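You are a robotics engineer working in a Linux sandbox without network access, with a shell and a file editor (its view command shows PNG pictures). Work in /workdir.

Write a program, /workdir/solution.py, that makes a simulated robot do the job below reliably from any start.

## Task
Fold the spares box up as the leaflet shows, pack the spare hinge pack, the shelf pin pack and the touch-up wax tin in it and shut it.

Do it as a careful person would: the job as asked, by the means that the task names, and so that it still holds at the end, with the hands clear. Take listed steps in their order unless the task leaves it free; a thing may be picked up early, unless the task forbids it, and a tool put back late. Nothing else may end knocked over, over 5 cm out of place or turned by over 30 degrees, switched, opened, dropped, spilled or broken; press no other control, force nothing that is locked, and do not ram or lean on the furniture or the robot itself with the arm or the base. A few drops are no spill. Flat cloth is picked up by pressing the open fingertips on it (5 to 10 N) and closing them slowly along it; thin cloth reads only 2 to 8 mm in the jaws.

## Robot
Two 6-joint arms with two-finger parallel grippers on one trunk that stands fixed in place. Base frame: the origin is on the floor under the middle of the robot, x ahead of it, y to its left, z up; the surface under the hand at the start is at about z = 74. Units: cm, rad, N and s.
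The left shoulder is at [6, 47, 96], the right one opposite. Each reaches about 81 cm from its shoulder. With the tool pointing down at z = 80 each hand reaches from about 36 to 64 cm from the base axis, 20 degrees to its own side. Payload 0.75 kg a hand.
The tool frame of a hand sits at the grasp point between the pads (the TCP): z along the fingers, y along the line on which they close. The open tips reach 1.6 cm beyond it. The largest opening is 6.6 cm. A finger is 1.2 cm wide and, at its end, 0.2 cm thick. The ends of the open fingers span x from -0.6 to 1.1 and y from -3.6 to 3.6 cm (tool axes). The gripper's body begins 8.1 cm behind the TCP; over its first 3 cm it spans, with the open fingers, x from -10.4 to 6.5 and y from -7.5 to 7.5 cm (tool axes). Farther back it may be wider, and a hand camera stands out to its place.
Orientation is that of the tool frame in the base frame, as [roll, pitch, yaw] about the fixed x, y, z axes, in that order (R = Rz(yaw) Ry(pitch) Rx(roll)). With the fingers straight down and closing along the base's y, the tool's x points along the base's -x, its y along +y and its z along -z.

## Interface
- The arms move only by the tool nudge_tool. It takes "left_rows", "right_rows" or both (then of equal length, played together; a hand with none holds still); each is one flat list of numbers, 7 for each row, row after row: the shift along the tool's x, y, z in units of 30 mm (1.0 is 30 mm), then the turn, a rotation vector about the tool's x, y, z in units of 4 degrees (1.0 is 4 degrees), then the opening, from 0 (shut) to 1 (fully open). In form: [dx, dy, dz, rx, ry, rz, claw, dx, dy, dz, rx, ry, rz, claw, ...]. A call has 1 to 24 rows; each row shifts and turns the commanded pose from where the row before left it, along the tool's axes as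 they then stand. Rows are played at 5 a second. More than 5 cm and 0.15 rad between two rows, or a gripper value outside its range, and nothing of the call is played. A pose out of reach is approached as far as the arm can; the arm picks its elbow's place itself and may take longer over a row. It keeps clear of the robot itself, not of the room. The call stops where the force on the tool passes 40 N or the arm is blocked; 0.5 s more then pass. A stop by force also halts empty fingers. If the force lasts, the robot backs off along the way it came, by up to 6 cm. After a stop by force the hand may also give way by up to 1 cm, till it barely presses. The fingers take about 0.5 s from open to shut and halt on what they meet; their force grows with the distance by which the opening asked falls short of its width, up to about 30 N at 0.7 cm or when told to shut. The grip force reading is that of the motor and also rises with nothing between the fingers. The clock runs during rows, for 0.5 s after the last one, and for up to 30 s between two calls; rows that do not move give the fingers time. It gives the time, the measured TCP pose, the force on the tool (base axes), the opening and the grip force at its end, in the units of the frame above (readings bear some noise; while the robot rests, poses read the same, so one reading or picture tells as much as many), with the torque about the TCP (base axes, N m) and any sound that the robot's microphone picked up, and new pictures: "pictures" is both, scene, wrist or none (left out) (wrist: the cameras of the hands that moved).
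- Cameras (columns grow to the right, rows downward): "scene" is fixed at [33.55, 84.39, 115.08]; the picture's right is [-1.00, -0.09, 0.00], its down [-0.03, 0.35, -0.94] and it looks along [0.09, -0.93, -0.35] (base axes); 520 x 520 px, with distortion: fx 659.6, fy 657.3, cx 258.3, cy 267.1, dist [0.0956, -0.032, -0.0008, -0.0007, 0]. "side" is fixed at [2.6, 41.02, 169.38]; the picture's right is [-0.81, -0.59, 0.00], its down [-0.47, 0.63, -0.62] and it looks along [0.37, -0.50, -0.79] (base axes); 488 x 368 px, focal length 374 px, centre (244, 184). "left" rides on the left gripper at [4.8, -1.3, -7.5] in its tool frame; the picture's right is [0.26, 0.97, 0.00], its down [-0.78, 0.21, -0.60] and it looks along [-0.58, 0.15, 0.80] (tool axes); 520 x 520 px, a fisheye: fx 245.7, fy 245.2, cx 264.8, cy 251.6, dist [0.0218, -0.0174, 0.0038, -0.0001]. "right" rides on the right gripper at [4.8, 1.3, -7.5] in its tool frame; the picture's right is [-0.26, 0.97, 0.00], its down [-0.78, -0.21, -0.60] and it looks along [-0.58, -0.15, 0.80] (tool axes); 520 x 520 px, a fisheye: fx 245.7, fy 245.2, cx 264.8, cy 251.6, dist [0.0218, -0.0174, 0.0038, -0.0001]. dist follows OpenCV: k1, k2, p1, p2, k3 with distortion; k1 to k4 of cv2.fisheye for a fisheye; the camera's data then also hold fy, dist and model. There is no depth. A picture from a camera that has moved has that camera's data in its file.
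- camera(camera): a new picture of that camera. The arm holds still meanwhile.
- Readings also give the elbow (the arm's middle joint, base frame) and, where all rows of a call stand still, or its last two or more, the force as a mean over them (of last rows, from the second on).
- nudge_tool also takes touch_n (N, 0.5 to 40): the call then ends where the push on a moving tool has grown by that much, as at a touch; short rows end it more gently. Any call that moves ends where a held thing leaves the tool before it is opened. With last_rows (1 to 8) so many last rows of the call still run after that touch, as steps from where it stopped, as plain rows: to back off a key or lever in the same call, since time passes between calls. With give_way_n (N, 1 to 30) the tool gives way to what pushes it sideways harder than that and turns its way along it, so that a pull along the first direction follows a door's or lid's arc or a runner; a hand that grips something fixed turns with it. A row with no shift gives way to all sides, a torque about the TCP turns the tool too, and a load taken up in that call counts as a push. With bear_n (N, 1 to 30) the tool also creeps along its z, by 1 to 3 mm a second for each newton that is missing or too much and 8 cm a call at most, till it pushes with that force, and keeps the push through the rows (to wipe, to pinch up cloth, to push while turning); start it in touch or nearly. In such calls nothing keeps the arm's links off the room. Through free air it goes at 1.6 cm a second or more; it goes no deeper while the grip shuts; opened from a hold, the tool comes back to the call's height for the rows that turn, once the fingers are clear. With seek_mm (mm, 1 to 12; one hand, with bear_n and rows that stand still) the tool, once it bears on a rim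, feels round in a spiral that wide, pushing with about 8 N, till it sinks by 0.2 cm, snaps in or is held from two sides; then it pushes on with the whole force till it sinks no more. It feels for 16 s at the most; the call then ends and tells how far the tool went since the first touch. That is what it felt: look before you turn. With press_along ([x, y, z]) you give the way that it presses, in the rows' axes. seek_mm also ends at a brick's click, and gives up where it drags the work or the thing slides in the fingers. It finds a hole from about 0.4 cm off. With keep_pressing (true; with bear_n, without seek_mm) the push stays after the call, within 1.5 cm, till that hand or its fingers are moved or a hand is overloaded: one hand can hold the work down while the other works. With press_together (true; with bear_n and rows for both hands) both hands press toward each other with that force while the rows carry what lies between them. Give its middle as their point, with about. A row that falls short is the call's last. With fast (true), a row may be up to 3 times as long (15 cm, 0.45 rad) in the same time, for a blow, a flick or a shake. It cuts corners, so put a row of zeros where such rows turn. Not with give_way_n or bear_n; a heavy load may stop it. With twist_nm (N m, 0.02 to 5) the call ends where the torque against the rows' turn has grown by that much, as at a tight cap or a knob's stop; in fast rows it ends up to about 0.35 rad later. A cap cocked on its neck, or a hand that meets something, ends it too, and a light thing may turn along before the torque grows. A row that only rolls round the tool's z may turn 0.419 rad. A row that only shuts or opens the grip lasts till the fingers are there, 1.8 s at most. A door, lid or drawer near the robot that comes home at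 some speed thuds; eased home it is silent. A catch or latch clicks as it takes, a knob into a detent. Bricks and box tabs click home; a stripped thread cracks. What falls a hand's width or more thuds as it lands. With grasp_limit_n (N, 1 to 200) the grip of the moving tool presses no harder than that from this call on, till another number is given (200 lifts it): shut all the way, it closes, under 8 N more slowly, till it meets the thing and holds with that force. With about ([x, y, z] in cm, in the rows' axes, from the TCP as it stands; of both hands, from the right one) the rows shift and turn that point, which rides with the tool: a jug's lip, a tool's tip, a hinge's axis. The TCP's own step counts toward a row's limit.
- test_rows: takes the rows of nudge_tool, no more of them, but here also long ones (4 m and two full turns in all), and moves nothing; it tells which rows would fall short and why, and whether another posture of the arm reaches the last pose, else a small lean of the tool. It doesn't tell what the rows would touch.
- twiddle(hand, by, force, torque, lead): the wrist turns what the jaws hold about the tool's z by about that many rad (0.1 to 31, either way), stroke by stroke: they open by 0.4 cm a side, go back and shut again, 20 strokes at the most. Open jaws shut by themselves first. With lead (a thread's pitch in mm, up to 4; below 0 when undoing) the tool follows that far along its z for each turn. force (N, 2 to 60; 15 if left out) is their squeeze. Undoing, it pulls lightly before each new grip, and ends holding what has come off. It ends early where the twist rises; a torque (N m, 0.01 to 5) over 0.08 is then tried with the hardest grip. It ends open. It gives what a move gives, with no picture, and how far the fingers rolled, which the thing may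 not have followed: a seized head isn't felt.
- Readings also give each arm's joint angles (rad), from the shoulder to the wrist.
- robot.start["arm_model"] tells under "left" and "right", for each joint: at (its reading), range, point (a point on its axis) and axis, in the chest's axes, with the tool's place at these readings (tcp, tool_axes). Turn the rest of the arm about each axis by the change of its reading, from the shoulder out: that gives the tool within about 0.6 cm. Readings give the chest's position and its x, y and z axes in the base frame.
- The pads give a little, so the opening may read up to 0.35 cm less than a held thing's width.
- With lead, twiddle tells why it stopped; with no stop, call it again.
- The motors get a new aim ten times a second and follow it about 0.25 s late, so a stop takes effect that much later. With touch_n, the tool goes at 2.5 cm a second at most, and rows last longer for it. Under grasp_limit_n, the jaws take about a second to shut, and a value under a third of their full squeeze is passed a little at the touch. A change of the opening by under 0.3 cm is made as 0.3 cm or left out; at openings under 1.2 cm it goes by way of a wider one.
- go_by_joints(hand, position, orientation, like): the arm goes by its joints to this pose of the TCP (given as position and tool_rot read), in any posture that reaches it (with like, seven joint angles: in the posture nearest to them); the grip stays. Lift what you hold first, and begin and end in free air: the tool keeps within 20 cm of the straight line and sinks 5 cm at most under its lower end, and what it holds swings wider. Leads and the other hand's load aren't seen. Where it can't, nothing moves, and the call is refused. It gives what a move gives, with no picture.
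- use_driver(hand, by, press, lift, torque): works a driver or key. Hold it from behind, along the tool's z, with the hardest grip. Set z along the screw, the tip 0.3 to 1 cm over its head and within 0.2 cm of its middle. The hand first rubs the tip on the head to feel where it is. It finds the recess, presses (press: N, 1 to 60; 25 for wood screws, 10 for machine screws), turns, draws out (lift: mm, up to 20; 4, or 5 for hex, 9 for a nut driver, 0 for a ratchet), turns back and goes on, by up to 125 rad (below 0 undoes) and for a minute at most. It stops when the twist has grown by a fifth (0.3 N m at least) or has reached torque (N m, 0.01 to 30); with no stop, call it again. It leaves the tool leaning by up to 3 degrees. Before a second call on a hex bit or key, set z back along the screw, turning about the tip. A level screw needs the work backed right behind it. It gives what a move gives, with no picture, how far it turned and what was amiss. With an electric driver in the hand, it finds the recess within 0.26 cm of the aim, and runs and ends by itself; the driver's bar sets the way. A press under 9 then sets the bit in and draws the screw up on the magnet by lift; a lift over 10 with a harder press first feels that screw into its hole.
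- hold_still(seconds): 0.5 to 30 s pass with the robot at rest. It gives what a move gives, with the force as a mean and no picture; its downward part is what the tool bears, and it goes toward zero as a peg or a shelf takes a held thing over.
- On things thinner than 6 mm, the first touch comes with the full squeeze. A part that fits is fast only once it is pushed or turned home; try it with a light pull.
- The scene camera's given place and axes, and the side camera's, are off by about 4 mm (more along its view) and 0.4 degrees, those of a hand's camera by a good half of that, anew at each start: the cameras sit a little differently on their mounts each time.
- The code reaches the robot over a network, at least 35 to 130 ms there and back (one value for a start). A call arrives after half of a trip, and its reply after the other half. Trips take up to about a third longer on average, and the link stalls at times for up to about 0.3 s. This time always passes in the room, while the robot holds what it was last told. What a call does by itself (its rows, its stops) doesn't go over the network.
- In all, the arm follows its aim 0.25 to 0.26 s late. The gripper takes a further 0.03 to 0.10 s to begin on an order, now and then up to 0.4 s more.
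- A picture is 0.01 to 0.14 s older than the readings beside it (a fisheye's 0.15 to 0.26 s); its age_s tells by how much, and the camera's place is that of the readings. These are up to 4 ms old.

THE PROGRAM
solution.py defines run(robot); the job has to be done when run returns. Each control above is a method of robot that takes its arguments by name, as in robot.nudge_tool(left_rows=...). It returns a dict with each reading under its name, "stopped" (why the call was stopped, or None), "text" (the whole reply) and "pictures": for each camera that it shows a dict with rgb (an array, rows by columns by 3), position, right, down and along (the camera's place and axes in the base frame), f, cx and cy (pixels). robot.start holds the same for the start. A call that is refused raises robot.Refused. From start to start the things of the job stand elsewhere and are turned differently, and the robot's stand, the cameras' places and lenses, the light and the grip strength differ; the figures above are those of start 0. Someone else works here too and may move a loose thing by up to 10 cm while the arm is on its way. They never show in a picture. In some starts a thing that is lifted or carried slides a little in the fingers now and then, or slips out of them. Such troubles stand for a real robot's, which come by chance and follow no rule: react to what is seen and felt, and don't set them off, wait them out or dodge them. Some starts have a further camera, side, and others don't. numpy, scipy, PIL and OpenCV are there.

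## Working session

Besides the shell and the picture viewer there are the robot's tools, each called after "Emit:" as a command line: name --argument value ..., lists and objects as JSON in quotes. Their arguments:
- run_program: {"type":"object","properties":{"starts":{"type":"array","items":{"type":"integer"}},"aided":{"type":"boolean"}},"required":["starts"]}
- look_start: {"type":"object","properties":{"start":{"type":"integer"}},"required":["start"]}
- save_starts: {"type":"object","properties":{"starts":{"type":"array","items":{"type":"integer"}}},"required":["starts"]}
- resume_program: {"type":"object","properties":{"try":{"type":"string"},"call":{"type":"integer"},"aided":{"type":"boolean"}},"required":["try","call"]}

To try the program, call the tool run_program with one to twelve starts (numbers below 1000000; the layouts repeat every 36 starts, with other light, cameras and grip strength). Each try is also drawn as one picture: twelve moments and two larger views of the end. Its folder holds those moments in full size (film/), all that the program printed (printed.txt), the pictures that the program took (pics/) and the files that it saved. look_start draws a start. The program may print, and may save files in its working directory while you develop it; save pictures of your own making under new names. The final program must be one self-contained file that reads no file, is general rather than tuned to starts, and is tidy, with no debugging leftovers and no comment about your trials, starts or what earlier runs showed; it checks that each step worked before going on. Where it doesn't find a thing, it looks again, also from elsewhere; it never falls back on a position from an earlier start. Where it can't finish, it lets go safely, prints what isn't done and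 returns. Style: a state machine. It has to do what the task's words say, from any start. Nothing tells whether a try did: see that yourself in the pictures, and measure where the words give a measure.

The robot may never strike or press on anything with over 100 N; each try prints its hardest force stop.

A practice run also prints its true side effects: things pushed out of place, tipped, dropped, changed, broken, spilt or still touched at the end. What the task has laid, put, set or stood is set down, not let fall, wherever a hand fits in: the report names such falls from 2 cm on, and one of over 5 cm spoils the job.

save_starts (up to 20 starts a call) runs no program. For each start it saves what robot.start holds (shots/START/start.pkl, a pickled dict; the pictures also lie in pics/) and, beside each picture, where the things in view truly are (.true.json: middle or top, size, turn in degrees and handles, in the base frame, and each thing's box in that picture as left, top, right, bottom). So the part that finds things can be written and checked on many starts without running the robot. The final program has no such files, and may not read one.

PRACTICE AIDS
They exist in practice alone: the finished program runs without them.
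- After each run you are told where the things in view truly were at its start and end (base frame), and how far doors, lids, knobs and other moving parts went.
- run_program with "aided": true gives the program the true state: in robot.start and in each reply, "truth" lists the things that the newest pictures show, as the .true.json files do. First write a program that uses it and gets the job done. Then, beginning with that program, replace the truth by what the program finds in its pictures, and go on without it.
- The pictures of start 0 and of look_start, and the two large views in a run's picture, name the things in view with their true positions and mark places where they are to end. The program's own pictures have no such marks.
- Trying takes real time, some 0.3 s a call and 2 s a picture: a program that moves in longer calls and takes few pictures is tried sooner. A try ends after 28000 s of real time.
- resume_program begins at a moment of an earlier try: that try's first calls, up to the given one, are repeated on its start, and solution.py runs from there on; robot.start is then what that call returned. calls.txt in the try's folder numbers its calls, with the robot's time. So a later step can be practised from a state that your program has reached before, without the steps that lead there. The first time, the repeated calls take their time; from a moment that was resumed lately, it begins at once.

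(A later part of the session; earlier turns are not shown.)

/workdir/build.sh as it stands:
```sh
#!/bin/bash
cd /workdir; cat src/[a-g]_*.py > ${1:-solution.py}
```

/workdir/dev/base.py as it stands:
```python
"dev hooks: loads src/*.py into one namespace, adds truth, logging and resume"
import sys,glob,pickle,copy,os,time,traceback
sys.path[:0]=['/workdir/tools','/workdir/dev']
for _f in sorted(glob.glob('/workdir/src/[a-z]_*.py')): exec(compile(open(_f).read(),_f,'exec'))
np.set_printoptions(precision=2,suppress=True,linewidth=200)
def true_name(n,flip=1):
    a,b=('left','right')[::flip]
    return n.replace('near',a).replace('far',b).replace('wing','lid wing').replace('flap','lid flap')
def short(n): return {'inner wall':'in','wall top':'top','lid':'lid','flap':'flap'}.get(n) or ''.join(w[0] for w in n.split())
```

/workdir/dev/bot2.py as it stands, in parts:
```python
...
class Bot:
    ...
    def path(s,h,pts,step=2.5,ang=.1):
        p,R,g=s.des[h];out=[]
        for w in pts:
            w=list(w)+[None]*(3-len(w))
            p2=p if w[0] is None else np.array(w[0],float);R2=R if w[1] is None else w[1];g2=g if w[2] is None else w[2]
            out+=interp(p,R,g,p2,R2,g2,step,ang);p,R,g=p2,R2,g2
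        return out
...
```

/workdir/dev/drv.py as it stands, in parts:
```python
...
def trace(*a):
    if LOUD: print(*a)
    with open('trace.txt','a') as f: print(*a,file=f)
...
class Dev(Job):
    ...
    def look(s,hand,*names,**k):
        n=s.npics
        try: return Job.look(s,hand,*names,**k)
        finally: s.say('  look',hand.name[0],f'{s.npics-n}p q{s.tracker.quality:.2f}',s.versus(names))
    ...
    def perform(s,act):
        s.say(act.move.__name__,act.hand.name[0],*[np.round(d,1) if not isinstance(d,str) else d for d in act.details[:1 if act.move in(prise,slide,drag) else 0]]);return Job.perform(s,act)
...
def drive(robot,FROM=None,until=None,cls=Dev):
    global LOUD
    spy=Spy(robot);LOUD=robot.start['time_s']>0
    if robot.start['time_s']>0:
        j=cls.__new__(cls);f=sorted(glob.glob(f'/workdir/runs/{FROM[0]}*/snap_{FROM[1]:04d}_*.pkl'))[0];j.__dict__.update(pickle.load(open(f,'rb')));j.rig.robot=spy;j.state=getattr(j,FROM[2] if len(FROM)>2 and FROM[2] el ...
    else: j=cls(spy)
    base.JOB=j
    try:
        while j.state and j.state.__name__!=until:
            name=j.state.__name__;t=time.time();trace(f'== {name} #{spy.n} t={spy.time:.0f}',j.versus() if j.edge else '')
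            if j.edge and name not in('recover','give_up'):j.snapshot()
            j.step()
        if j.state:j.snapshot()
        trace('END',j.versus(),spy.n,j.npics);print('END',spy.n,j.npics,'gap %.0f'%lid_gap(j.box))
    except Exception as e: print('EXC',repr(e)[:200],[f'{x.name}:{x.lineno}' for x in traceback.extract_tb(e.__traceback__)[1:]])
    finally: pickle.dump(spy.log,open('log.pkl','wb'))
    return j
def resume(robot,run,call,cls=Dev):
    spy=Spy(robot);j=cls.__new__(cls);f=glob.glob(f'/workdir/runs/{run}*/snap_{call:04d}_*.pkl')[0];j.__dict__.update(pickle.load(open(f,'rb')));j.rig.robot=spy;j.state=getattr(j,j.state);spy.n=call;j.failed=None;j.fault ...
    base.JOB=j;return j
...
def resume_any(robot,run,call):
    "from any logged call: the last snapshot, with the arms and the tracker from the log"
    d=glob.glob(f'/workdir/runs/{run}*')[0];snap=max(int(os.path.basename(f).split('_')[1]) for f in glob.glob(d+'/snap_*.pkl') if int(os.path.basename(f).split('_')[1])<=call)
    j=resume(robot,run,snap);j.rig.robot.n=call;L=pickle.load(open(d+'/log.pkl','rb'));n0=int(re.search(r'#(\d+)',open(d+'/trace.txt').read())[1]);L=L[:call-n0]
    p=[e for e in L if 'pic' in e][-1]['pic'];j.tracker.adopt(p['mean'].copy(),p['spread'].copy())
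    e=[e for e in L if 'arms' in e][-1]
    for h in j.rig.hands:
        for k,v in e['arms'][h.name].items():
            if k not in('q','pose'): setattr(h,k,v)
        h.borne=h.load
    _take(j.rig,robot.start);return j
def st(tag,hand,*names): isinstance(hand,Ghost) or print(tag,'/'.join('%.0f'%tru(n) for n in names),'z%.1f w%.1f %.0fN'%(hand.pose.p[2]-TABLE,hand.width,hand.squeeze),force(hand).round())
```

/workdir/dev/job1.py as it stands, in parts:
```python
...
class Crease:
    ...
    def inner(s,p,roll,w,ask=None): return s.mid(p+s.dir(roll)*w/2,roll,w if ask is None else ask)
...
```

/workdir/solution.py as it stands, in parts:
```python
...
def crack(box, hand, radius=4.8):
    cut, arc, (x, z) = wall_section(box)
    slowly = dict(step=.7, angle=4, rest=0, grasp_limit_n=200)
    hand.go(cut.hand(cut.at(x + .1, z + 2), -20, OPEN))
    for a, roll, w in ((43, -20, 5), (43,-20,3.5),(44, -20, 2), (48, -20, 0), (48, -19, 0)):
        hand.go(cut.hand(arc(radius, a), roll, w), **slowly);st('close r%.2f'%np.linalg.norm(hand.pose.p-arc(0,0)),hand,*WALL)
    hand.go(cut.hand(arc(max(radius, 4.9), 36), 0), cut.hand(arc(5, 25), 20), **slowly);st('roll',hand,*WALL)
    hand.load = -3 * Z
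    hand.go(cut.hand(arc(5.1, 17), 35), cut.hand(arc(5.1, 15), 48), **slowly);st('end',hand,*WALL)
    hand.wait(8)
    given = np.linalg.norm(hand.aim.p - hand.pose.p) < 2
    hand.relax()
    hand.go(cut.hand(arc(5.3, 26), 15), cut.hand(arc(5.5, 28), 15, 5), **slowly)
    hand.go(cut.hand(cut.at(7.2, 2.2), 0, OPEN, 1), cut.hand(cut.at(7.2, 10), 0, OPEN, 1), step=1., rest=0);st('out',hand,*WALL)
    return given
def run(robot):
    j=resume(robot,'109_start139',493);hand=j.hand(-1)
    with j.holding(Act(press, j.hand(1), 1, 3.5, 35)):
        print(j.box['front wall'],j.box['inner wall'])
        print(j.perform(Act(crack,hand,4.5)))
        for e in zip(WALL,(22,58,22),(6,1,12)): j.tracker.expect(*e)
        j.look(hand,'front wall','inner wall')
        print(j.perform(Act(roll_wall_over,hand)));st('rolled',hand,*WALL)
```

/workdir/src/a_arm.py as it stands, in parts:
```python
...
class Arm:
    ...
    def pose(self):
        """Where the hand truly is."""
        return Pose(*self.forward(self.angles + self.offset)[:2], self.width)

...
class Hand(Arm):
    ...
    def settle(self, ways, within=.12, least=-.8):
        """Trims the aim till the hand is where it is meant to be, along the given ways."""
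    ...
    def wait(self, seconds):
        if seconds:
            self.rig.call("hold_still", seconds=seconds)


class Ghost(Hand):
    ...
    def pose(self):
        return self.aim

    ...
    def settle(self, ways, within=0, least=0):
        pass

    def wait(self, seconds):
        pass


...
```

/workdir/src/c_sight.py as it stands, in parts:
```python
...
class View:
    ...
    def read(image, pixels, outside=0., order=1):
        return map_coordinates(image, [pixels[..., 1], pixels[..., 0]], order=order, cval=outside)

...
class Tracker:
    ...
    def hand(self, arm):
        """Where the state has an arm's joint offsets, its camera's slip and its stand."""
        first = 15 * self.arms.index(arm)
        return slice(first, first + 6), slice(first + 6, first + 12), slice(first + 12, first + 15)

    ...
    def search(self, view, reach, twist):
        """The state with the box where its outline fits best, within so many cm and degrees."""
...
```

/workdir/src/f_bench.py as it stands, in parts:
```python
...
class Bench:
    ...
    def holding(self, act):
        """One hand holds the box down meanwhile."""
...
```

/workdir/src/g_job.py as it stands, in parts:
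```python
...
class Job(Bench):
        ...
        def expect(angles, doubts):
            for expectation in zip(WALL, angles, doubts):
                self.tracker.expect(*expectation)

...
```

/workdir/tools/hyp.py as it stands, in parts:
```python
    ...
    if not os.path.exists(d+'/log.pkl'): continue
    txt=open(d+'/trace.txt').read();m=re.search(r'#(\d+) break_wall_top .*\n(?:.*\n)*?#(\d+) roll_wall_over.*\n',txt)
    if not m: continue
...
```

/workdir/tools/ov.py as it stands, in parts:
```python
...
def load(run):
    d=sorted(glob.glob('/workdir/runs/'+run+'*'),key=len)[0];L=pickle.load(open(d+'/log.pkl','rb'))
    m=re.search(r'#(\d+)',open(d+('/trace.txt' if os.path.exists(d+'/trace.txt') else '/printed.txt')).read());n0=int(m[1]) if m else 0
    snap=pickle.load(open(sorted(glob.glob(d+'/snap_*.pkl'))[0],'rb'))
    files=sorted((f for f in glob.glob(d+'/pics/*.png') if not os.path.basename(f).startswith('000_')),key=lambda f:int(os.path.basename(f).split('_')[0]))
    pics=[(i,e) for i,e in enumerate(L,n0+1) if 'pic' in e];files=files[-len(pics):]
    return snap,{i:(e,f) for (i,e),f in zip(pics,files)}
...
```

```bash
cd /workdir; python3 - <<'E'
s=open('solution.py').read()
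s=s.replace("""    hand.go(cut.hand(arc(max(radius, 4.9), 36), 0), cut.hand(arc(5, 25), 20), **slowly);st('roll',hand,*WALL)
    hand.load = -3 * Z
""","""    hand.go(cut.hand(arc(max(radius, 4.9), 36), 0), **slowly);st('roll0 r%.2f'%np.linalg.norm(hand.pose.p-arc(0,0)),hand,*WALL)
    hand.load = -4 * cut.way(25)
    hand.go(cut.hand(arc(5, 25), 20), **slowly);st('roll r%.2f'%np.linalg.norm(hand.pose.p-arc(0,0)),hand,*WALL)
    hand.load = -3 * Z - 4 * cut.out
""").replace("st('end',hand,*WALL)","st('end r%.2f'%np.linalg.norm(hand.pose.p-arc(0,0)),hand,*WALL)").replace("Act(crack,hand,4.5)","Act(crack,hand,4.7)")
open('solution.py','w').write(s)
E
```

```text
(no output)
```

Emit:
resume_program --try "109_start139" --call 493 --aided true

```text
start 139: the program ran to its end; ended at 1166 s after 59 calls; force stops 0; side effects: none; picture: runs/112_start139/film.png
truly, at the start (base frame, cm): spares box middle [40.2, -14.3, 74.1], turned 22.0 degrees; spare hinge pack middle [41.9, -41.9, 75.2], turned 178.0 degrees; spares box inside top [40.2, -14.2, 74.3], turned 22.0 degrees; shelf pin pack middle [28.8, -44.1, 75.1], turned 62.0 degrees; touch-up wax tin middle [45.2, 26.3, 75.2], turned -97.0 degrees; spares box left front ear middle [33.0, -29.3, 74.1], turned to -0.0 degrees (shut 90.0, open 0.0); spares box left side middle [28.8, -18.9, 74.1], turned to 0.0 degrees (shut 90.0, open 0.0); spares box wall top middle [45.5, -27.6, 74.1], turned to -0.0 degrees (shut 90.0, open 0.0); spares box inner wall middle [46.6, -30.4, 74.1], turned to -0.0 degrees (shut 90.0, open 0.0); spares box lid middle [32.1, 6.2, 74.1], turned to 0.0 degrees (shut 90.0, open 0.0); spares box front wall middle [44.4, -24.9, 74.1], turned to -0.0 degrees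 (shut 90.0, open 0.0); spares box left lid wing middle [21.5, 2.4, 74.1], turned to 0.0 degrees (shut 90.0, open 0.0); spares box back wall middle [36.1, -3.8, 74.1], turned to -0.0 degrees (shut 90.0, open 0.0); spares box left back ear middle [24.7, -8.4, 74.1], turned to 0.0 degrees (shut 90.0, open 0.0); spares box lid flap middle [28.2, 15.8, 74.1], turned to 0.0 degrees (shut 90.0, open 0.0); spares box right lid wing middle [42.4, 10.7, 74.1], turned to 0.0 degrees (shut 90.0, open 0.0)
truly, at the end (base frame, cm): spares box middle [42.3, -12.6, 74.2], turned 16.0 degrees; spare hinge pack middle [41.9, -41.9, 75.2], turned 178.0 degrees; spares box inside top [42.3, -12.5, 74.3], turned 16.0 degrees; shelf pin pack middle [28.8, -44.1, 75.1], turned 62.0 degrees; touch-up wax tin middle [45.2, 26.3, 75.2], turned -97.0 degrees; spares box left back ear middle [33.5, -6.3, 76.8], turned to 86.0 degrees (shut 90.0, open 0.0); spares box right back ear middle [46.5, -2.6, 76.9], turned to 87.2 degrees (shut 90.0, open 0.0); spares box back wall middle [39.2, -1.7, 74.1], turned to -0.0 degrees (shut 90.0, open 0.0); spares box left side middle [33.0, -15.3, 76.8], turned to 89.6 degrees (shut 90.0, open 0.0); spares box right side middle [51.7, -9.9, 76.8], turned to 88.2 degrees (shut 90.0, open 0.0); spares box inner wall middle [45.0, -22.1, 80.3], turned to 59.9 degrees (shut 90.0, open 0.0); spares box left front ear middle [38.2, -22.6, 76.8], turned to 86.9 degrees (shut 90.0, open 0.0); spares box right front ear middle [51.2, -18.8, 76.9], turned to 88.6 degrees (shut 90.0, open 0.0); spares box front wall middle [45.2, -22.6, 76.2], turned to 50.7 degrees (shut 90.0, open 0.0); spares box wall top middle [45.6, -24.2, 78.6], turned to 36.8 degrees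 (shut 90.0, open 0.0); spares box lid middle [36.2, 8.6, 74.1], turned to 0.0 degrees (shut 90.0, open 0.0)
truly, parts that move: spares box left front ear turns from 90 (shut) to 0 (open) degrees: -0 at the start, -0 to 89.7 on the way, 86.9 at the end; spares box left side turns from 90 (shut) to 0 (open) degrees: 0 at the start, 0 to 90.9 on the way, 89.6 at the end; spares box wall top turns from 90 (shut) to 0 (open) degrees: -0 at the start, -0 to 66.7 on the way, 36.8 at the end; spares box inner wall turns from 90 (shut) to 0 (open) degrees: -0 at the start, -0 to 114 on the way, 59.9 at the end; spares box lid turns from 90 (shut) to 0 (open) degrees: 0 at the start, -0.1 to 0 on the way, 0 at the end; spares box front wall turns from 90 (shut) to 0 (open) degrees: -0 at the start, -0 to 90.2 on the way, 50.7 at the end; spares box left lid wing turns from 90 (shut) to 0 (open) degrees: 0 at the start, 0 to 0.1 on the way, 0.1 at the end; spares box back wall turns from 90 (shut) to 0 (open) degrees: -0 at the start, -0 to 0.1 on the way, -0 at the end
38.31328294142818 28.80957032248193
close r4.74 36/11/70 z3.3 w5.0 0N [2. 1. 4.]
close r4.60 32/11/67 z3.1 w3.5 0N [-3. -1.  2.]
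close r4.83 33/8/56 z3.1 w2.0 0N [ 5.  0. -0.]
close r5.12 45/18/15 z3.8 w0.3 24N [-1. -0. -4.]
close r5.07 47/19/12 z3.9 w0.3 24N [-5. -4. -2.]
roll0 r5.22 35/35/30 z3.2 w0.6 24N [-14.  -8.   8.]
roll r5.41 22/60/36 z2.4 w0.4 24N [-10. -10.   7.]
end r5.39 5/67/68 z1.4 w0.2 24N [ -7. -10.   7.]
out 16/36/49 z9.9 w6.6 0N [ 2.  1. -6.]
True
0.85
rolled 51/37/60 z8.8 w2.5 0N [ 2.  1. -7.]
```

```bash
cd /workdir; grep -n "== crease_inner" -A8 runs/109_start139/trace.txt | cut -c1-170; grep -h "== front_wall" runs/10[59]_*/trace.txt | grep -o " in=[0-9/]*" | tr '\n' ' '; python3 - <<'E'
s=open('solution.py').read()
s=s[:s.index('def run')]+'''def run(robot):
    j=resume(robot,'109_start139',423);hand=j.hand(-1)
    with j.holding(Act(press, j.hand(1), 1, 3.5, 35)):
        j.perform(Act(lift_front_wall,hand))
        for e in zip(WALL,(37,4,38),(8,1,6)): j.tracker.expect(*e)
        j.look(hand,'front wall');st('lifted',hand,*WALL)
        print(j.perform(Act(crack,hand,4.8)))
        for e in zip(WALL,(22,58,22),(6,1,12)): j.tracker.expect(*e)
        j.look(hand,'front wall','inner wall')
        print(j.perform(Act(roll_wall_over,hand)));st('rolled',hand,*WALL)
'''
s=s.replace('''    hand.go(cut.hand(arc(max(radius, 4.9), 36), 0), **slowly)''','''    excess = np.linalg.norm(hand.pose.p - arc(0, 0)) - radius
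    if excess > .2:
        hand.trim = -excess * cut.way(48)
        hand.go(*(cut.hand(arc(radius, 48), -19, w) for w in (1.3, 0)), **{**slowly,'rest':2});st('regrip r%.2f'%np.linalg.norm(hand.pose.p-arc(0,0)),hand,*WALL)
    hand.go(cut.hand(arc(max(radius, 4.9), 36), 0), **slowly)''')
s=s.replace("    hand.load = -4 * cut.way(25)\n","").replace(" - 4 * cut.out","")
open('solution.py','w').write(s)
E
```

```text
17:== crease_inner_wall #237 t=492 ns=90/89 nfe=-25/-25 nbe=-24/-25 fs=88/88 ffe=-14/-14 fbe=-30/-14 @34.5,-10.7,4 e-0.7,0.6,1
18-#237 prise r inner wall
19-#256 prise r inner wall
20-== ears #274 t=555 top=0/2 in=47/47 ns=90/89 nfe=-25/-25 nbe=-24/-25 fs=89/87 ffe=-14/-13 fbe=-30/-13 @34.6,-9.0,4 e-0.7,0.6,0
21-#274 clamp l
22-#287   look r 1p q0.85 ffe=-14/-13 @34.8,-9.3,4 e-0.8,0.6,0
23-#287 sweep_ear r
24-#299   look r 1p q0.73 ffe=88/89 @34.8,-9.3,4 e-0.8,0.6,0
25-#302 slide r [ 39.8 -10.   16. ]
 in=23/21  in=33/8  in=23/21  in=27/12  in=44/64  in=39/36  in=23/20  in=37/34  in=24/22  in=37/36  in=23/18  in=22/23  in=24/22  in=24/20  in=21/21  in=22/21  in=21/21  in=19/7  in=35/34  in=22/20  in=48/46  in=27/71  in=46/79  in=44/80  in=48/80  in=43/80  in=35/30  in=23/21  in=21/21  in=21/21 
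```

Emit:
resume_program --try "109_start139" --call 423 --aided true

```text
start 139: the program crashed; ended at 997 s after 48 calls; force stops 1, the hardest at 40 N; side effects: spares box is still touched; spares box front is still touched; spares box roll is still touched; spares box inner is still touched; picture: runs/113_start139/film.png
truly, at the start (base frame, cm): spares box middle [40.2, -14.3, 74.1], turned 22.0 degrees; spare hinge pack middle [41.9, -41.9, 75.2], turned 178.0 degrees; spares box inside top [40.2, -14.2, 74.3], turned 22.0 degrees; shelf pin pack middle [28.8, -44.1, 75.1], turned 62.0 degrees; touch-up wax tin middle [45.2, 26.3, 75.2], turned -97.0 degrees; spares box left front ear middle [33.0, -29.3, 74.1], turned to -0.0 degrees (shut 90.0, open 0.0); spares box left side middle [28.8, -18.9, 74.1], turned to 0.0 degrees (shut 90.0, open 0.0); spares box wall top middle [45.5, -27.6, 74.1], turned to -0.0 degrees (shut 90.0, open 0.0); spares box inner wall middle [46.6, -30.4, 74.1], turned to -0.0 degrees (shut 90.0, open 0.0); spares box lid middle [32.1, 6.2, 74.1], turned to 0.0 degrees (shut 90.0, open 0.0); spares box front wall middle [44.4, -24.9, 74.1], turned to -0.0 degrees (shut 90.0, open 0.0); spares box left lid wing middle [21.5, 2.4, 74.1], turned to 0.0 degrees (shut 90.0, open 0.0); spares box back wall middle [36.1, -3.8, 74.1], turned to -0.0 degrees (shut 90.0, open 0.0); spares box left back ear middle [24.7, -8.4, 74.1], turned to 0.0 degrees (shut 90.0, open 0.0); spares box lid flap middle [28.2, 15.8, 74.1], turned to 0.0 degrees (shut 90.0, open 0.0); spares box right lid wing middle [42.4, 10.7, 74.1], turned to 0.0 degrees (shut 90.0, open 0.0)
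truly, at the end (base frame, cm): spares box middle [42.8, -12.2, 74.2], turned 16.0 degrees; spare hinge pack middle [41.9, -41.9, 75.2], turned 178.0 degrees; spares box inside top [42.7, -12.1, 74.3], turned 16.0 degrees; shelf pin pack middle [28.8, -44.1, 75.1], turned 62.0 degrees; touch-up wax tin middle [45.2, 26.3, 75.2], turned -97.0 degrees; spares box inner wall middle [44.8, -19.4, 79.2], turned to 108.2 degrees (shut 90.0, open 0.0); spares box front wall middle [45.3, -21.2, 76.7], turned to 75.8 degrees (shut 90.0, open 0.0); spares box wall top middle [45.5, -21.8, 79.7], turned to 13.5 degrees (shut 90.0, open 0.0); spares box right front ear middle [51.5, -18.4, 76.8], turned to 89.7 degrees (shut 90.0, open 0.0); spares box back wall middle [39.6, -1.3, 74.1], turned to 0.0 degrees (shut 90.0, open 0.0); spares box left front ear middle [38.6, -22.1, 76.8], turned to 89.4 degrees (shut 90.0, open 0.0); spares box right back ear middle [46.9, -2.2, 76.8], turned to 87.5 degrees (shut 90.0, open 0.0); spares box left back ear middle [33.9, -5.9, 76.8], turned to 86.2 degrees (shut 90.0, open 0.0); spares box right side middle [52.0, -9.6, 76.8], turned to 89.9 degrees (shut 90.0, open 0.0); spares box left side middle [33.5, -14.9, 76.8], turned to 89.8 degrees (shut 90.0, open 0.0); spares box lid middle [36.6, 9.0, 74.2], turned to -0.0 degrees (shut 90.0, open 0.0)
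truly, parts that move: spares box left front ear turns from 90 (shut) to 0 (open) degrees: -0 at the start, -47.5 to 145.5 on the way, 89.4 at the end; spares box left side turns from 90 (shut) to 0 (open) degrees: 0 at the start, 0 to 151.5 on the way, 89.8 at the end; spares box wall top turns from 90 (shut) to 0 (open) degrees: -0 at the start, -0.5 to 51.3 on the way, 13.5 at the end; spares box inner wall turns from 90 (shut) to 0 (open) degrees: -0 at the start, -0 to 108.2 on the way, 108.2 at the end; spares box lid turns from 90 (shut) to 0 (open) degrees: 0 at the start, -0.1 to 0.2 on the way, -0 at the end; spares box front wall turns from 90 (shut) to 0 (open) degrees: -0 at the start, -0.3 to 75.8 on the way, 75.8 at the end; spares box left lid wing turns from 90 (shut) to 0 (open) degrees: 0 at the start, 0 to 0.1 on the way, 0.1 at the end; spares box back wall turns from 90 (shut) to 0 (open) degrees: -0 at the start, -0.5 to 0.4 on the way, 0 at the end
lifted 33/1/37 z10.9 w5.0 0N [ 2.  2. -7.]
close r4.64 33/1/37 z3.2 w5.0 0N [-0. -1.  4.]
close r4.64 33/1/37 z3.2 w3.5 0N [-3. -2.  3.]
close r4.81 35/1/37 z3.2 w2.0 0N [-4. -2.  0.]
close r5.05 46/9/25 z3.8 w0.5 25N [-1. -3. -4.]
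close r5.00 47/9/24 z3.8 w0.5 24N [-3. -3. -1.]
roll0 r5.17 38/21/43 z3.3 w0.7 24N [-13.  -9.   8.]
roll r5.43 22/48/49 z2.3 w0.5 24N [-10. -10.   8.]
end r5.50 8/51/78 z1.5 w0.2 24N [ -8. -10.   8.]
out 17/26/47 z9.9 w6.6 0N [ 2.  1. -7.]
True
Traceback (most recent call last):
  File "solution.py", line 32, in run
    print(j.perform(Act(roll_wall_over,hand)));st('rolled',hand,*WALL)
          ~~~~~~~~~^^^^^^^^^^^^^^^^^^^^^^^^^^
  File "/workdir/dev/drv.py", line 44, in perform
    s.say(act.move.__name__,act.hand.name[0],*[np.round(d,1) if not isinstance(d,str) else d for d in act.details[:1 if act.move in(prise,slide,drag) else 0]]);return Job.perform(s,act)
                                                                                                                                                                       ~~~~~~~~~~~^^^^^^^
  File "/workdir/src/f_bench.py", line 225, in perform
    return act.move(box, act.hand, *act.details)
           ~~~~~~~~^^^^^^^^^^^^^^^^^^^^^^^^^^^^^
  File "/workdir/src/e_moves.py", line 224, in roll_wall_over
    hand.go(cut.hand(cut.at(x, z), roll, w, 1)._replace(w=w - less), **slowly)
    ~~~~~~~^^^^^^^^^^^^^^^^^^^^^^^^^^^^^^^^^^^^^^^^^^^^^^^^^^^^^^^^^^^^^^^^^^^
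  File "/workdir/src/a_arm.py", line 263, in go
    self.play(glide(self.aim, poses, step, angle), **options)
    ~~~~~~~~~^^^^^^^^^^^^^^^^^^^^^^^^^^^^^^^^^^^^^^^^^^^^^^^^
  File "/workdir/src/a_arm.py", line 260, in play
    self.rig.play({self: path}, **options)
    ~~~~~~~~~~~~~^^^^^^^^^^^^^^^^^^^^^^^^^
  File "/workdir/src/a_arm.py", line 375, in play
    raise Fault(trouble)
base.Fault: stopped in row 3 (right hand): the force on the tool passed its limit at 40 N (the readings are from after the stop); the commanded pose is now the measured one
```

```bash
cd /workdir; cat > tools/inner.py <<'E'
"python3 tools/inner.py RUN... : how far the inner wall was bent before the front wall"
import sys;sys.path[:0]=['/workdir/dev']
from drv import *
for d in sorted(sum((glob.glob('/workdir/runs/'+a+'*') for a in sys.argv[1:]),[])):
    if not os.path.exists(d+'/log.pkl'): continue
    L=pickle.load(open(d+'/log.pkl','rb'));txt=open(d+'/trace.txt').read();n0=int(re.search(r'#(\d+)',txt)[1])
    out=[]
    for m in re.finditer(r'#(\d+) prise . inner wall',txt):
        a=int(m[1])-n0;b=[int(x)-n0 for x in re.findall(r'#(\d+)',txt[m.end():])][0]
        b=min(b,a+22)
        v=[(e['T']['inner wall']['now'],e['T']['wall top']['now']) for e in L[a:b] if 'T' in e and 'inner wall' in e['T']]
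        out.append('%.0f/%.0f>%.0f/%.0f'%(*max(v),*v[-1]))
    m=re.search(r'#(\d+) break_wall_top',txt)
    if m:
        a=int(m[1])-n0;v=[[e['T'][n]['now'] for n in WALL] for e in L[a+1:a+14]];k=np.argmax([x[1] for x in v])
        out.append('pre %.0f/%.0f/%.0f crack %.0f/%.0f/%.0f'%(*v[0],*v[k]))
    print(d[14:].replace('_start','/'),' '.join(out))
E
python3 tools/inner.py 098 105 109
```

```text
098/100 19/3>19/3 pre 35/5/18 crack 15/106/22
098/101 49/12>21/2 pre 35/4/22 crack 13/106/25
098/102 54/10>24/1 pre 37/3/25 crack 11/111/22
098/103 49/10>21/1 pre 34/4/22 crack 9/107/27
098/104 44/15>19/3 pre 35/6/19 crack 14/105/24
098/105 50/10>22/1 pre 36/4/22 crack 15/104/24
098/106 51/10>22/0 pre 37/3/23 crack 90/36/20
098/107 53/9>22/0 pre 35/3/24 crack 11/107/26
098/96 46/15>20/4 pre 36/7/20 crack 13/111/16
098/97 44/14>20/3 pre 37/6/20 crack 10/113/19
098/98 48/11>21/2 pre 35/5/21 crack 15/105/24
098/99 47/13>20/3 pre 34/6/21 crack 12/106/26
105/108 48/11>21/2 pre 36/4/21 crack 12/107/25
105/109 22/35>7/10 23/51>8/23 pre 31/23/9 crack 17/111/11
105/110 50/11>22/1 pre 37/4/22 crack 13/105/25
105/111 19/36>5/11 33/40>13/14 pre 33/18/13 crack 16/102/22
105/112 41/19>18/4 74/11>36/4 pre 34/7/31 crack 12/95/39
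105/113 48/11>21/3 pre 35/5/21 crack 10/108/26
105/114 42/17>18/4 72/10>34/4 pre 32/8/32 crack 13/100/31
105/115 49/10>22/1 pre 35/4/22 crack 14/103/28
105/116 47/11>20/1 76/6>36/2 pre 35/4/33 crack 13/95/37
105/117 41/18>18/4 pre 34/8/18 crack 14/106/23
105/118 53/10>23/1 pre 35/2/24 crack 12/105/27
105/119 50/10>22/1 pre 36/4/22 crack 11/106/27
109/132 46/13>20/4 pre 36/6/20 crack 12/106/24
109/133 49/10>22/1 pre 34/3/22 crack 11/107/25
109/134 49/9>21/1 pre 35/4/22 crack 12/106/24
109/135 49/10>22/1 pre 35/4/22 crack 14/101/28
109/136 2/3>-1/7 24/38>8/12 pre 34/17/8 crack 15/109/15
109/137 47/11>20/1 73/7>35/1 pre 36/3/31 crack 12/97/36
109/138 48/10>21/1 pre 35/4/21 crack 13/104/26
109/139 52/8>22/0 93/7>47/2 pre 33/1/37 crack 22/29/64
109/140 34/23>14/6 64/16>30/6 pre 33/10/29 crack 13/100/32
109/141 0/-0>0/-0 pre 37/4/22 crack 12/106/25
109/142 48/12>21/2 pre 34/5/21 crack 11/107/25
109/143 52/8>22/0 pre 36/3/23 crack 11/103/29
```

```bash
cd /workdir; python3 - <<'E'
s=open('solution.py').read()
a=s.index("    excess = np");b=s.index("    hand.go(cut.hand(arc(max(radius, 4.9), 36), 0)")
s=s[:a]+s[b:]
s=s.replace("    hand.wait(8)\n","""    for k in range(2):
        hand.settle(cut.way(15), .12, -.5);st('settled r%.2f trim %.1f'%(np.linalg.norm(hand.pose.p-arc(0,0)),np.linalg.norm(getattr(hand,'trim',0))),hand,*WALL)
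    hand.wait(8)
""")
s=s.replace("""    for a, roll, w in ((43, -20, 5), (43,-20,3.5),(44, -20, 2), (48, -20, 0), (48, -19, 0)):
        hand.go(cut.hand(arc(radius, a), roll, w), **slowly);st""","""    hand.go(*(cut.hand(arc(radius, a), roll, w) for a, roll, w in ((43, -20, 5), (44, -20, 2), (48, -20, 0), (48, -19, 0))), **slowly);st""")
open('solution.py','w').write(s)
E
```

```text
(no output)
```

Emit:
resume_program --try "109_start139" --call 423 --aided true

```text
start 139: the program ran to its end; ended at 1039 s after 67 calls; force stops 0; side effects: none; picture: runs/114_start139/film.png
truly, at the start (base frame, cm): spares box middle [40.2, -14.3, 74.1], turned 22.0 degrees; spare hinge pack middle [41.9, -41.9, 75.2], turned 178.0 degrees; spares box inside top [40.2, -14.2, 74.3], turned 22.0 degrees; shelf pin pack middle [28.8, -44.1, 75.1], turned 62.0 degrees; touch-up wax tin middle [45.2, 26.3, 75.2], turned -97.0 degrees; spares box left front ear middle [33.0, -29.3, 74.1], turned to -0.0 degrees (shut 90.0, open 0.0); spares box left side middle [28.8, -18.9, 74.1], turned to 0.0 degrees (shut 90.0, open 0.0); spares box wall top middle [45.5, -27.6, 74.1], turned to -0.0 degrees (shut 90.0, open 0.0); spares box inner wall middle [46.6, -30.4, 74.1], turned to -0.0 degrees (shut 90.0, open 0.0); spares box lid middle [32.1, 6.2, 74.1], turned to 0.0 degrees (shut 90.0, open 0.0); spares box front wall middle [44.4, -24.9, 74.1], turned to -0.0 degrees (shut 90.0, open 0.0); spares box left lid wing middle [21.5, 2.4, 74.1], turned to 0.0 degrees (shut 90.0, open 0.0); spares box back wall middle [36.1, -3.8, 74.1], turned to -0.0 degrees (shut 90.0, open 0.0); spares box left back ear middle [24.7, -8.4, 74.1], turned to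 0.0 degrees (shut 90.0, open 0.0); spares box lid flap middle [28.2, 15.8, 74.1], turned to 0.0 degrees (shut 90.0, open 0.0); spares box right lid wing middle [42.4, 10.7, 74.1], turned to 0.0 degrees (shut 90.0, open 0.0)
truly, at the end (base frame, cm): spares box middle [43.5, -13.0, 74.2], turned 18.0 degrees; spare hinge pack middle [41.9, -41.9, 75.2], turned 178.0 degrees; spares box inside top [43.4, -12.8, 74.3], turned 18.0 degrees; shelf pin pack middle [28.8, -44.1, 75.1], turned 62.0 degrees; touch-up wax tin middle [45.2, 26.3, 75.2], turned -97.0 degrees; spares box right back ear middle [47.4, -2.9, 76.9], turned to 87.1 degrees (shut 90.0, open 0.0); spares box left back ear middle [34.5, -6.9, 76.8], turned to 85.8 degrees (shut 90.0, open 0.0); spares box back wall middle [40.1, -2.2, 74.1], turned to -0.0 degrees (shut 90.0, open 0.0); spares box right side middle [52.8, -10.0, 76.8], turned to 88.2 degrees (shut 90.0, open 0.0); spares box left side middle [34.2, -15.9, 76.8], turned to 89.2 degrees (shut 90.0, open 0.0); spares box inner wall middle [46.4, -22.3, 80.3], turned to 70.3 degrees (shut 90.0, open 0.0); spares box right front ear middle [52.5, -18.9, 76.9], turned to 88.7 degrees (shut 90.0, open 0.0); spares box left front ear middle [39.6, -23.1, 76.8], turned to 86.8 degrees (shut 90.0, open 0.0); spares box front wall middle [46.6, -22.8, 76.2], turned to 51.4 degrees (shut 90.0, open 0.0); spares box wall top middle [47.1, -24.4, 78.6], turned to 28.7 degrees (shut 90.0, open 0.0); spares box lid middle [36.8, 8.1, 74.1], turned to 0.0 degrees (shut 90.0, open 0.0)
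truly, parts that move: spares box left front ear turns from 90 (shut) to 0 (open) degrees: -0 at the start, -0 to 90 on the way, 86.8 at the end; spares box left side turns from 90 (shut) to 0 (open) degrees: 0 at the start, 0 to 89.8 on the way, 89.2 at the end; spares box wall top turns from 90 (shut) to 0 (open) degrees: -0 at the start, -0 to 58.3 on the way, 28.7 at the end; spares box inner wall turns from 90 (shut) to 0 (open) degrees: -0 at the start, -0 to 125.6 on the way, 70.3 at the end; spares box lid turns from 90 (shut) to 0 (open) degrees: 0 at the start, -0.1 to 0.3 on the way, 0 at the end; spares box front wall turns from 90 (shut) to 0 (open) degrees: -0 at the start, -0.1 to 90.6 on the way, 51.4 at the end; spares box left lid wing turns from 90 (shut) to 0 (open) degrees: 0 at the start, 0 to 0.1 on the way, 0.1 at the end; spares box back wall turns from 90 (shut) to 0 (open) degrees: -0 at the start, -0 to 1.3 on the way, -0 at the end
lifted 32/1/37 z10.9 w5.0 0N [ 1.  1. -7.]
close r5.33 41/5/34 z3.7 w0.4 24N [-2. -5. -3.]
roll0 r5.45 34/16/49 z3.2 w0.5 24N [-13.  -8.   7.]
roll r5.50 22/27/66 z2.4 w0.6 24N [-9. -9.  8.]
end r5.62 8/34/94 z1.6 w0.2 24N [ -9. -11.   8.]
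settled r5.58 trim 1.4 4/40/94 z1.1 w0.2 24N [-12. -18.   9.]
settled r5.38 trim 2.5 1/44/94 z0.9 w0.2 24N [ -8. -17.   9.]
out 17/24/53 z10.0 w6.6 0N [ 1. -0. -7.]
True
0.83
rolled 51/29/70 z9.6 w2.6 0N [ 4.  4. -6.]
```

```bash
cd /workdir; python3 - <<'E'
s=open('solution.py').read()
a=s.index("    for k in range(2):");b=s.index("    hand.wait(8)")
s=s[:a]+s[b:]
s=s.replace("max(radius, 4.9)","radius+.1").replace("arc(5, 25)","arc(radius+.2, 25)").replace("arc(5.1, 17)","arc(radius+.3, 17)").replace("arc(5.1, 15)","arc(radius+.3, 15)").replace("Act(crack,hand,4.8)","Act(crack,hand,4.35)")
s=s.replace("        for e in zip(WALL,(22,58,22)","        return\n        for e in zip(WALL,(22,58,22)")
open('solution.py','w').write(s)
E
```

```text
(no output)
```

Emit:
resume_program --try "109_start139" --call 423 --aided true

```text
start 139: the program ran to its end; ended at 977 s after 34 calls; force stops 0; side effects: none; picture: runs/115_start139/film.png
truly, at the start (base frame, cm): spares box middle [40.2, -14.3, 74.1], turned 22.0 degrees; spare hinge pack middle [41.9, -41.9, 75.2], turned 178.0 degrees; spares box inside top [40.2, -14.2, 74.3], turned 22.0 degrees; shelf pin pack middle [28.8, -44.1, 75.1], turned 62.0 degrees; touch-up wax tin middle [45.2, 26.3, 75.2], turned -97.0 degrees; spares box left front ear middle [33.0, -29.3, 74.1], turned to -0.0 degrees (shut 90.0, open 0.0); spares box left side middle [28.8, -18.9, 74.1], turned to 0.0 degrees (shut 90.0, open 0.0); spares box wall top middle [45.5, -27.6, 74.1], turned to -0.0 degrees (shut 90.0, open 0.0); spares box inner wall middle [46.6, -30.4, 74.1], turned to -0.0 degrees (shut 90.0, open 0.0); spares box lid middle [32.1, 6.2, 74.1], turned to 0.0 degrees (shut 90.0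, open 0.0); spares box front wall middle [44.4, -24.9, 74.1], turned to -0.0 degrees (shut 90.0, open 0.0); spares box left lid wing middle [21.5, 2.4, 74.1], turned to 0.0 degrees (shut 90.0, open 0.0); spares box back wall middle [36.1, -3.8, 74.1], turned to -0.0 degrees (shut 90.0, open 0.0); spares box left back ear middle [24.7, -8.4, 74.1], turned to 0.0 degrees (shut 90.0, open 0.0); spares box lid flap middle [28.2, 15.8, 74.1], turned to 0.0 degrees (shut 90.0, open 0.0); spares box right lid wing middle [42.4, 10.7, 74.1], turned to 0.0 degrees (shut 90.0, open 0.0)
truly, at the end (base frame, cm): spares box middle [42.9, -12.2, 74.1], turned 17.0 degrees; spare hinge pack middle [41.9, -41.9, 75.2], turned 178.0 degrees; spares box inside top [42.9, -12.0, 74.3], turned 17.0 degrees; shelf pin pack middle [28.8, -44.1, 75.1], turned 62.0 degrees; touch-up wax tin middle [45.2, 26.3, 75.2], turned -97.0 degrees; spares box inner wall middle [46.8, -25.3, 78.9], turned to 47.2 degrees (shut 90.0, open 0.0); spares box wall top middle [46.9, -25.5, 76.1], turned to 34.3 degrees (shut 90.0, open 0.0); spares box front wall middle [46.1, -22.9, 75.0], turned to 18.4 degrees (shut 90.0, open 0.0); spares box left back ear middle [34.0, -6.0, 76.8], turned to 86.2 degrees (shut 90.0, open 0.0); spares box right back ear middle [47.0, -2.1, 76.9], turned to 87.5 degrees (shut 90.0, open 0.0); spares box left front ear middle [38.9, -22.3, 76.8], turned to 86.7 degrees (shut 90.0, open 0.0); spares box right front ear middle [51.8, -18.3, 76.9], turned to 88.3 degrees (shut 90.0, open 0.0); spares box back wall middle [39.7, -1.3, 74.1], turned to -0.0 degrees (shut 90.0, open 0.0); spares box left side middle [33.6, -15.0, 76.8], turned to 89.3 degrees (shut 90.0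, open 0.0); spares box right side middle [52.2, -9.4, 76.8], turned to 88.0 degrees (shut 90.0, open 0.0); spares box lid middle [36.6, 9.0, 74.1], turned to -0.0 degrees (shut 90.0, open 0.0)
truly, parts that move: spares box left front ear turns from 90 (shut) to 0 (open) degrees: -0 at the start, -0 to 87.8 on the way, 86.7 at the end; spares box left side turns from 90 (shut) to 0 (open) degrees: 0 at the start, 0 to 89.8 on the way, 89.3 at the end; spares box wall top turns from 90 (shut) to 0 (open) degrees: -0 at the start, -0 to 64.8 on the way, 34.3 at the end; spares box inner wall turns from 90 (shut) to 0 (open) degrees: -0 at the start, -0 to 69.4 on the way, 47.2 at the end; spares box lid turns from 90 (shut) to 0 (open) degrees: 0 at the start, -0.1 to 0 on the way, -0 at the end; spares box front wall turns from 90 (shut) to 0 (open) degrees: -0 at the start, -0.1 to 64.3 on the way, 18.4 at the end; spares box left lid wing turns from 90 (shut) to 0 (open) degrees: 0 at the start, 0 to 0.1 on the way, 0.1 at the end; spares box back wall turns from 90 (shut) to 0 (open) degrees: -0 at the start, -0 to 0.1 on the way, -0 at the end
lifted 32/1/37 z11.0 w5.0 0N [ 3.  2. -6.]
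close r4.82 46/9/26 z3.7 w0.5 24N [-6. -4.  0.]
roll0 r5.06 36/28/38 z3.1 w0.8 24N [-12.  -8.   9.]
roll r5.36 21/55/42 z2.3 w0.4 24N [ -9. -10.   8.]
end r5.37 6/65/69 z1.3 w0.2 24N [ -7. -12.   7.]
out 18/34/47 z9.8 w6.6 0N [ 1.  0. -7.]
True
```

```bash
cd /workdir && cp cand_108.py solution.py && wc -l src/*.py solution.py && cat go.sh build.sh
```

```text
   376 src/a_arm.py
   174 src/b_box.py
   366 src/c_sight.py
   184 src/d_room.py
   367 src/e_moves.py
   524 src/f_bench.py
   482 src/g_job.py
  2473 solution.py
  4946 total
#!/bin/bash
# go.sh RUN CALL UNTIL [state to begin with]
cat > /workdir/solution.py <<F
import sys;sys.path[:0]=['/workdir/dev']
from drv import *
def run(robot):
    drive(robot,('$1',${2:-0},'$4'),'$3')
F
#!/bin/bash
cd /workdir; cat src/[a-g]_*.py > ${1:-solution.py}
```

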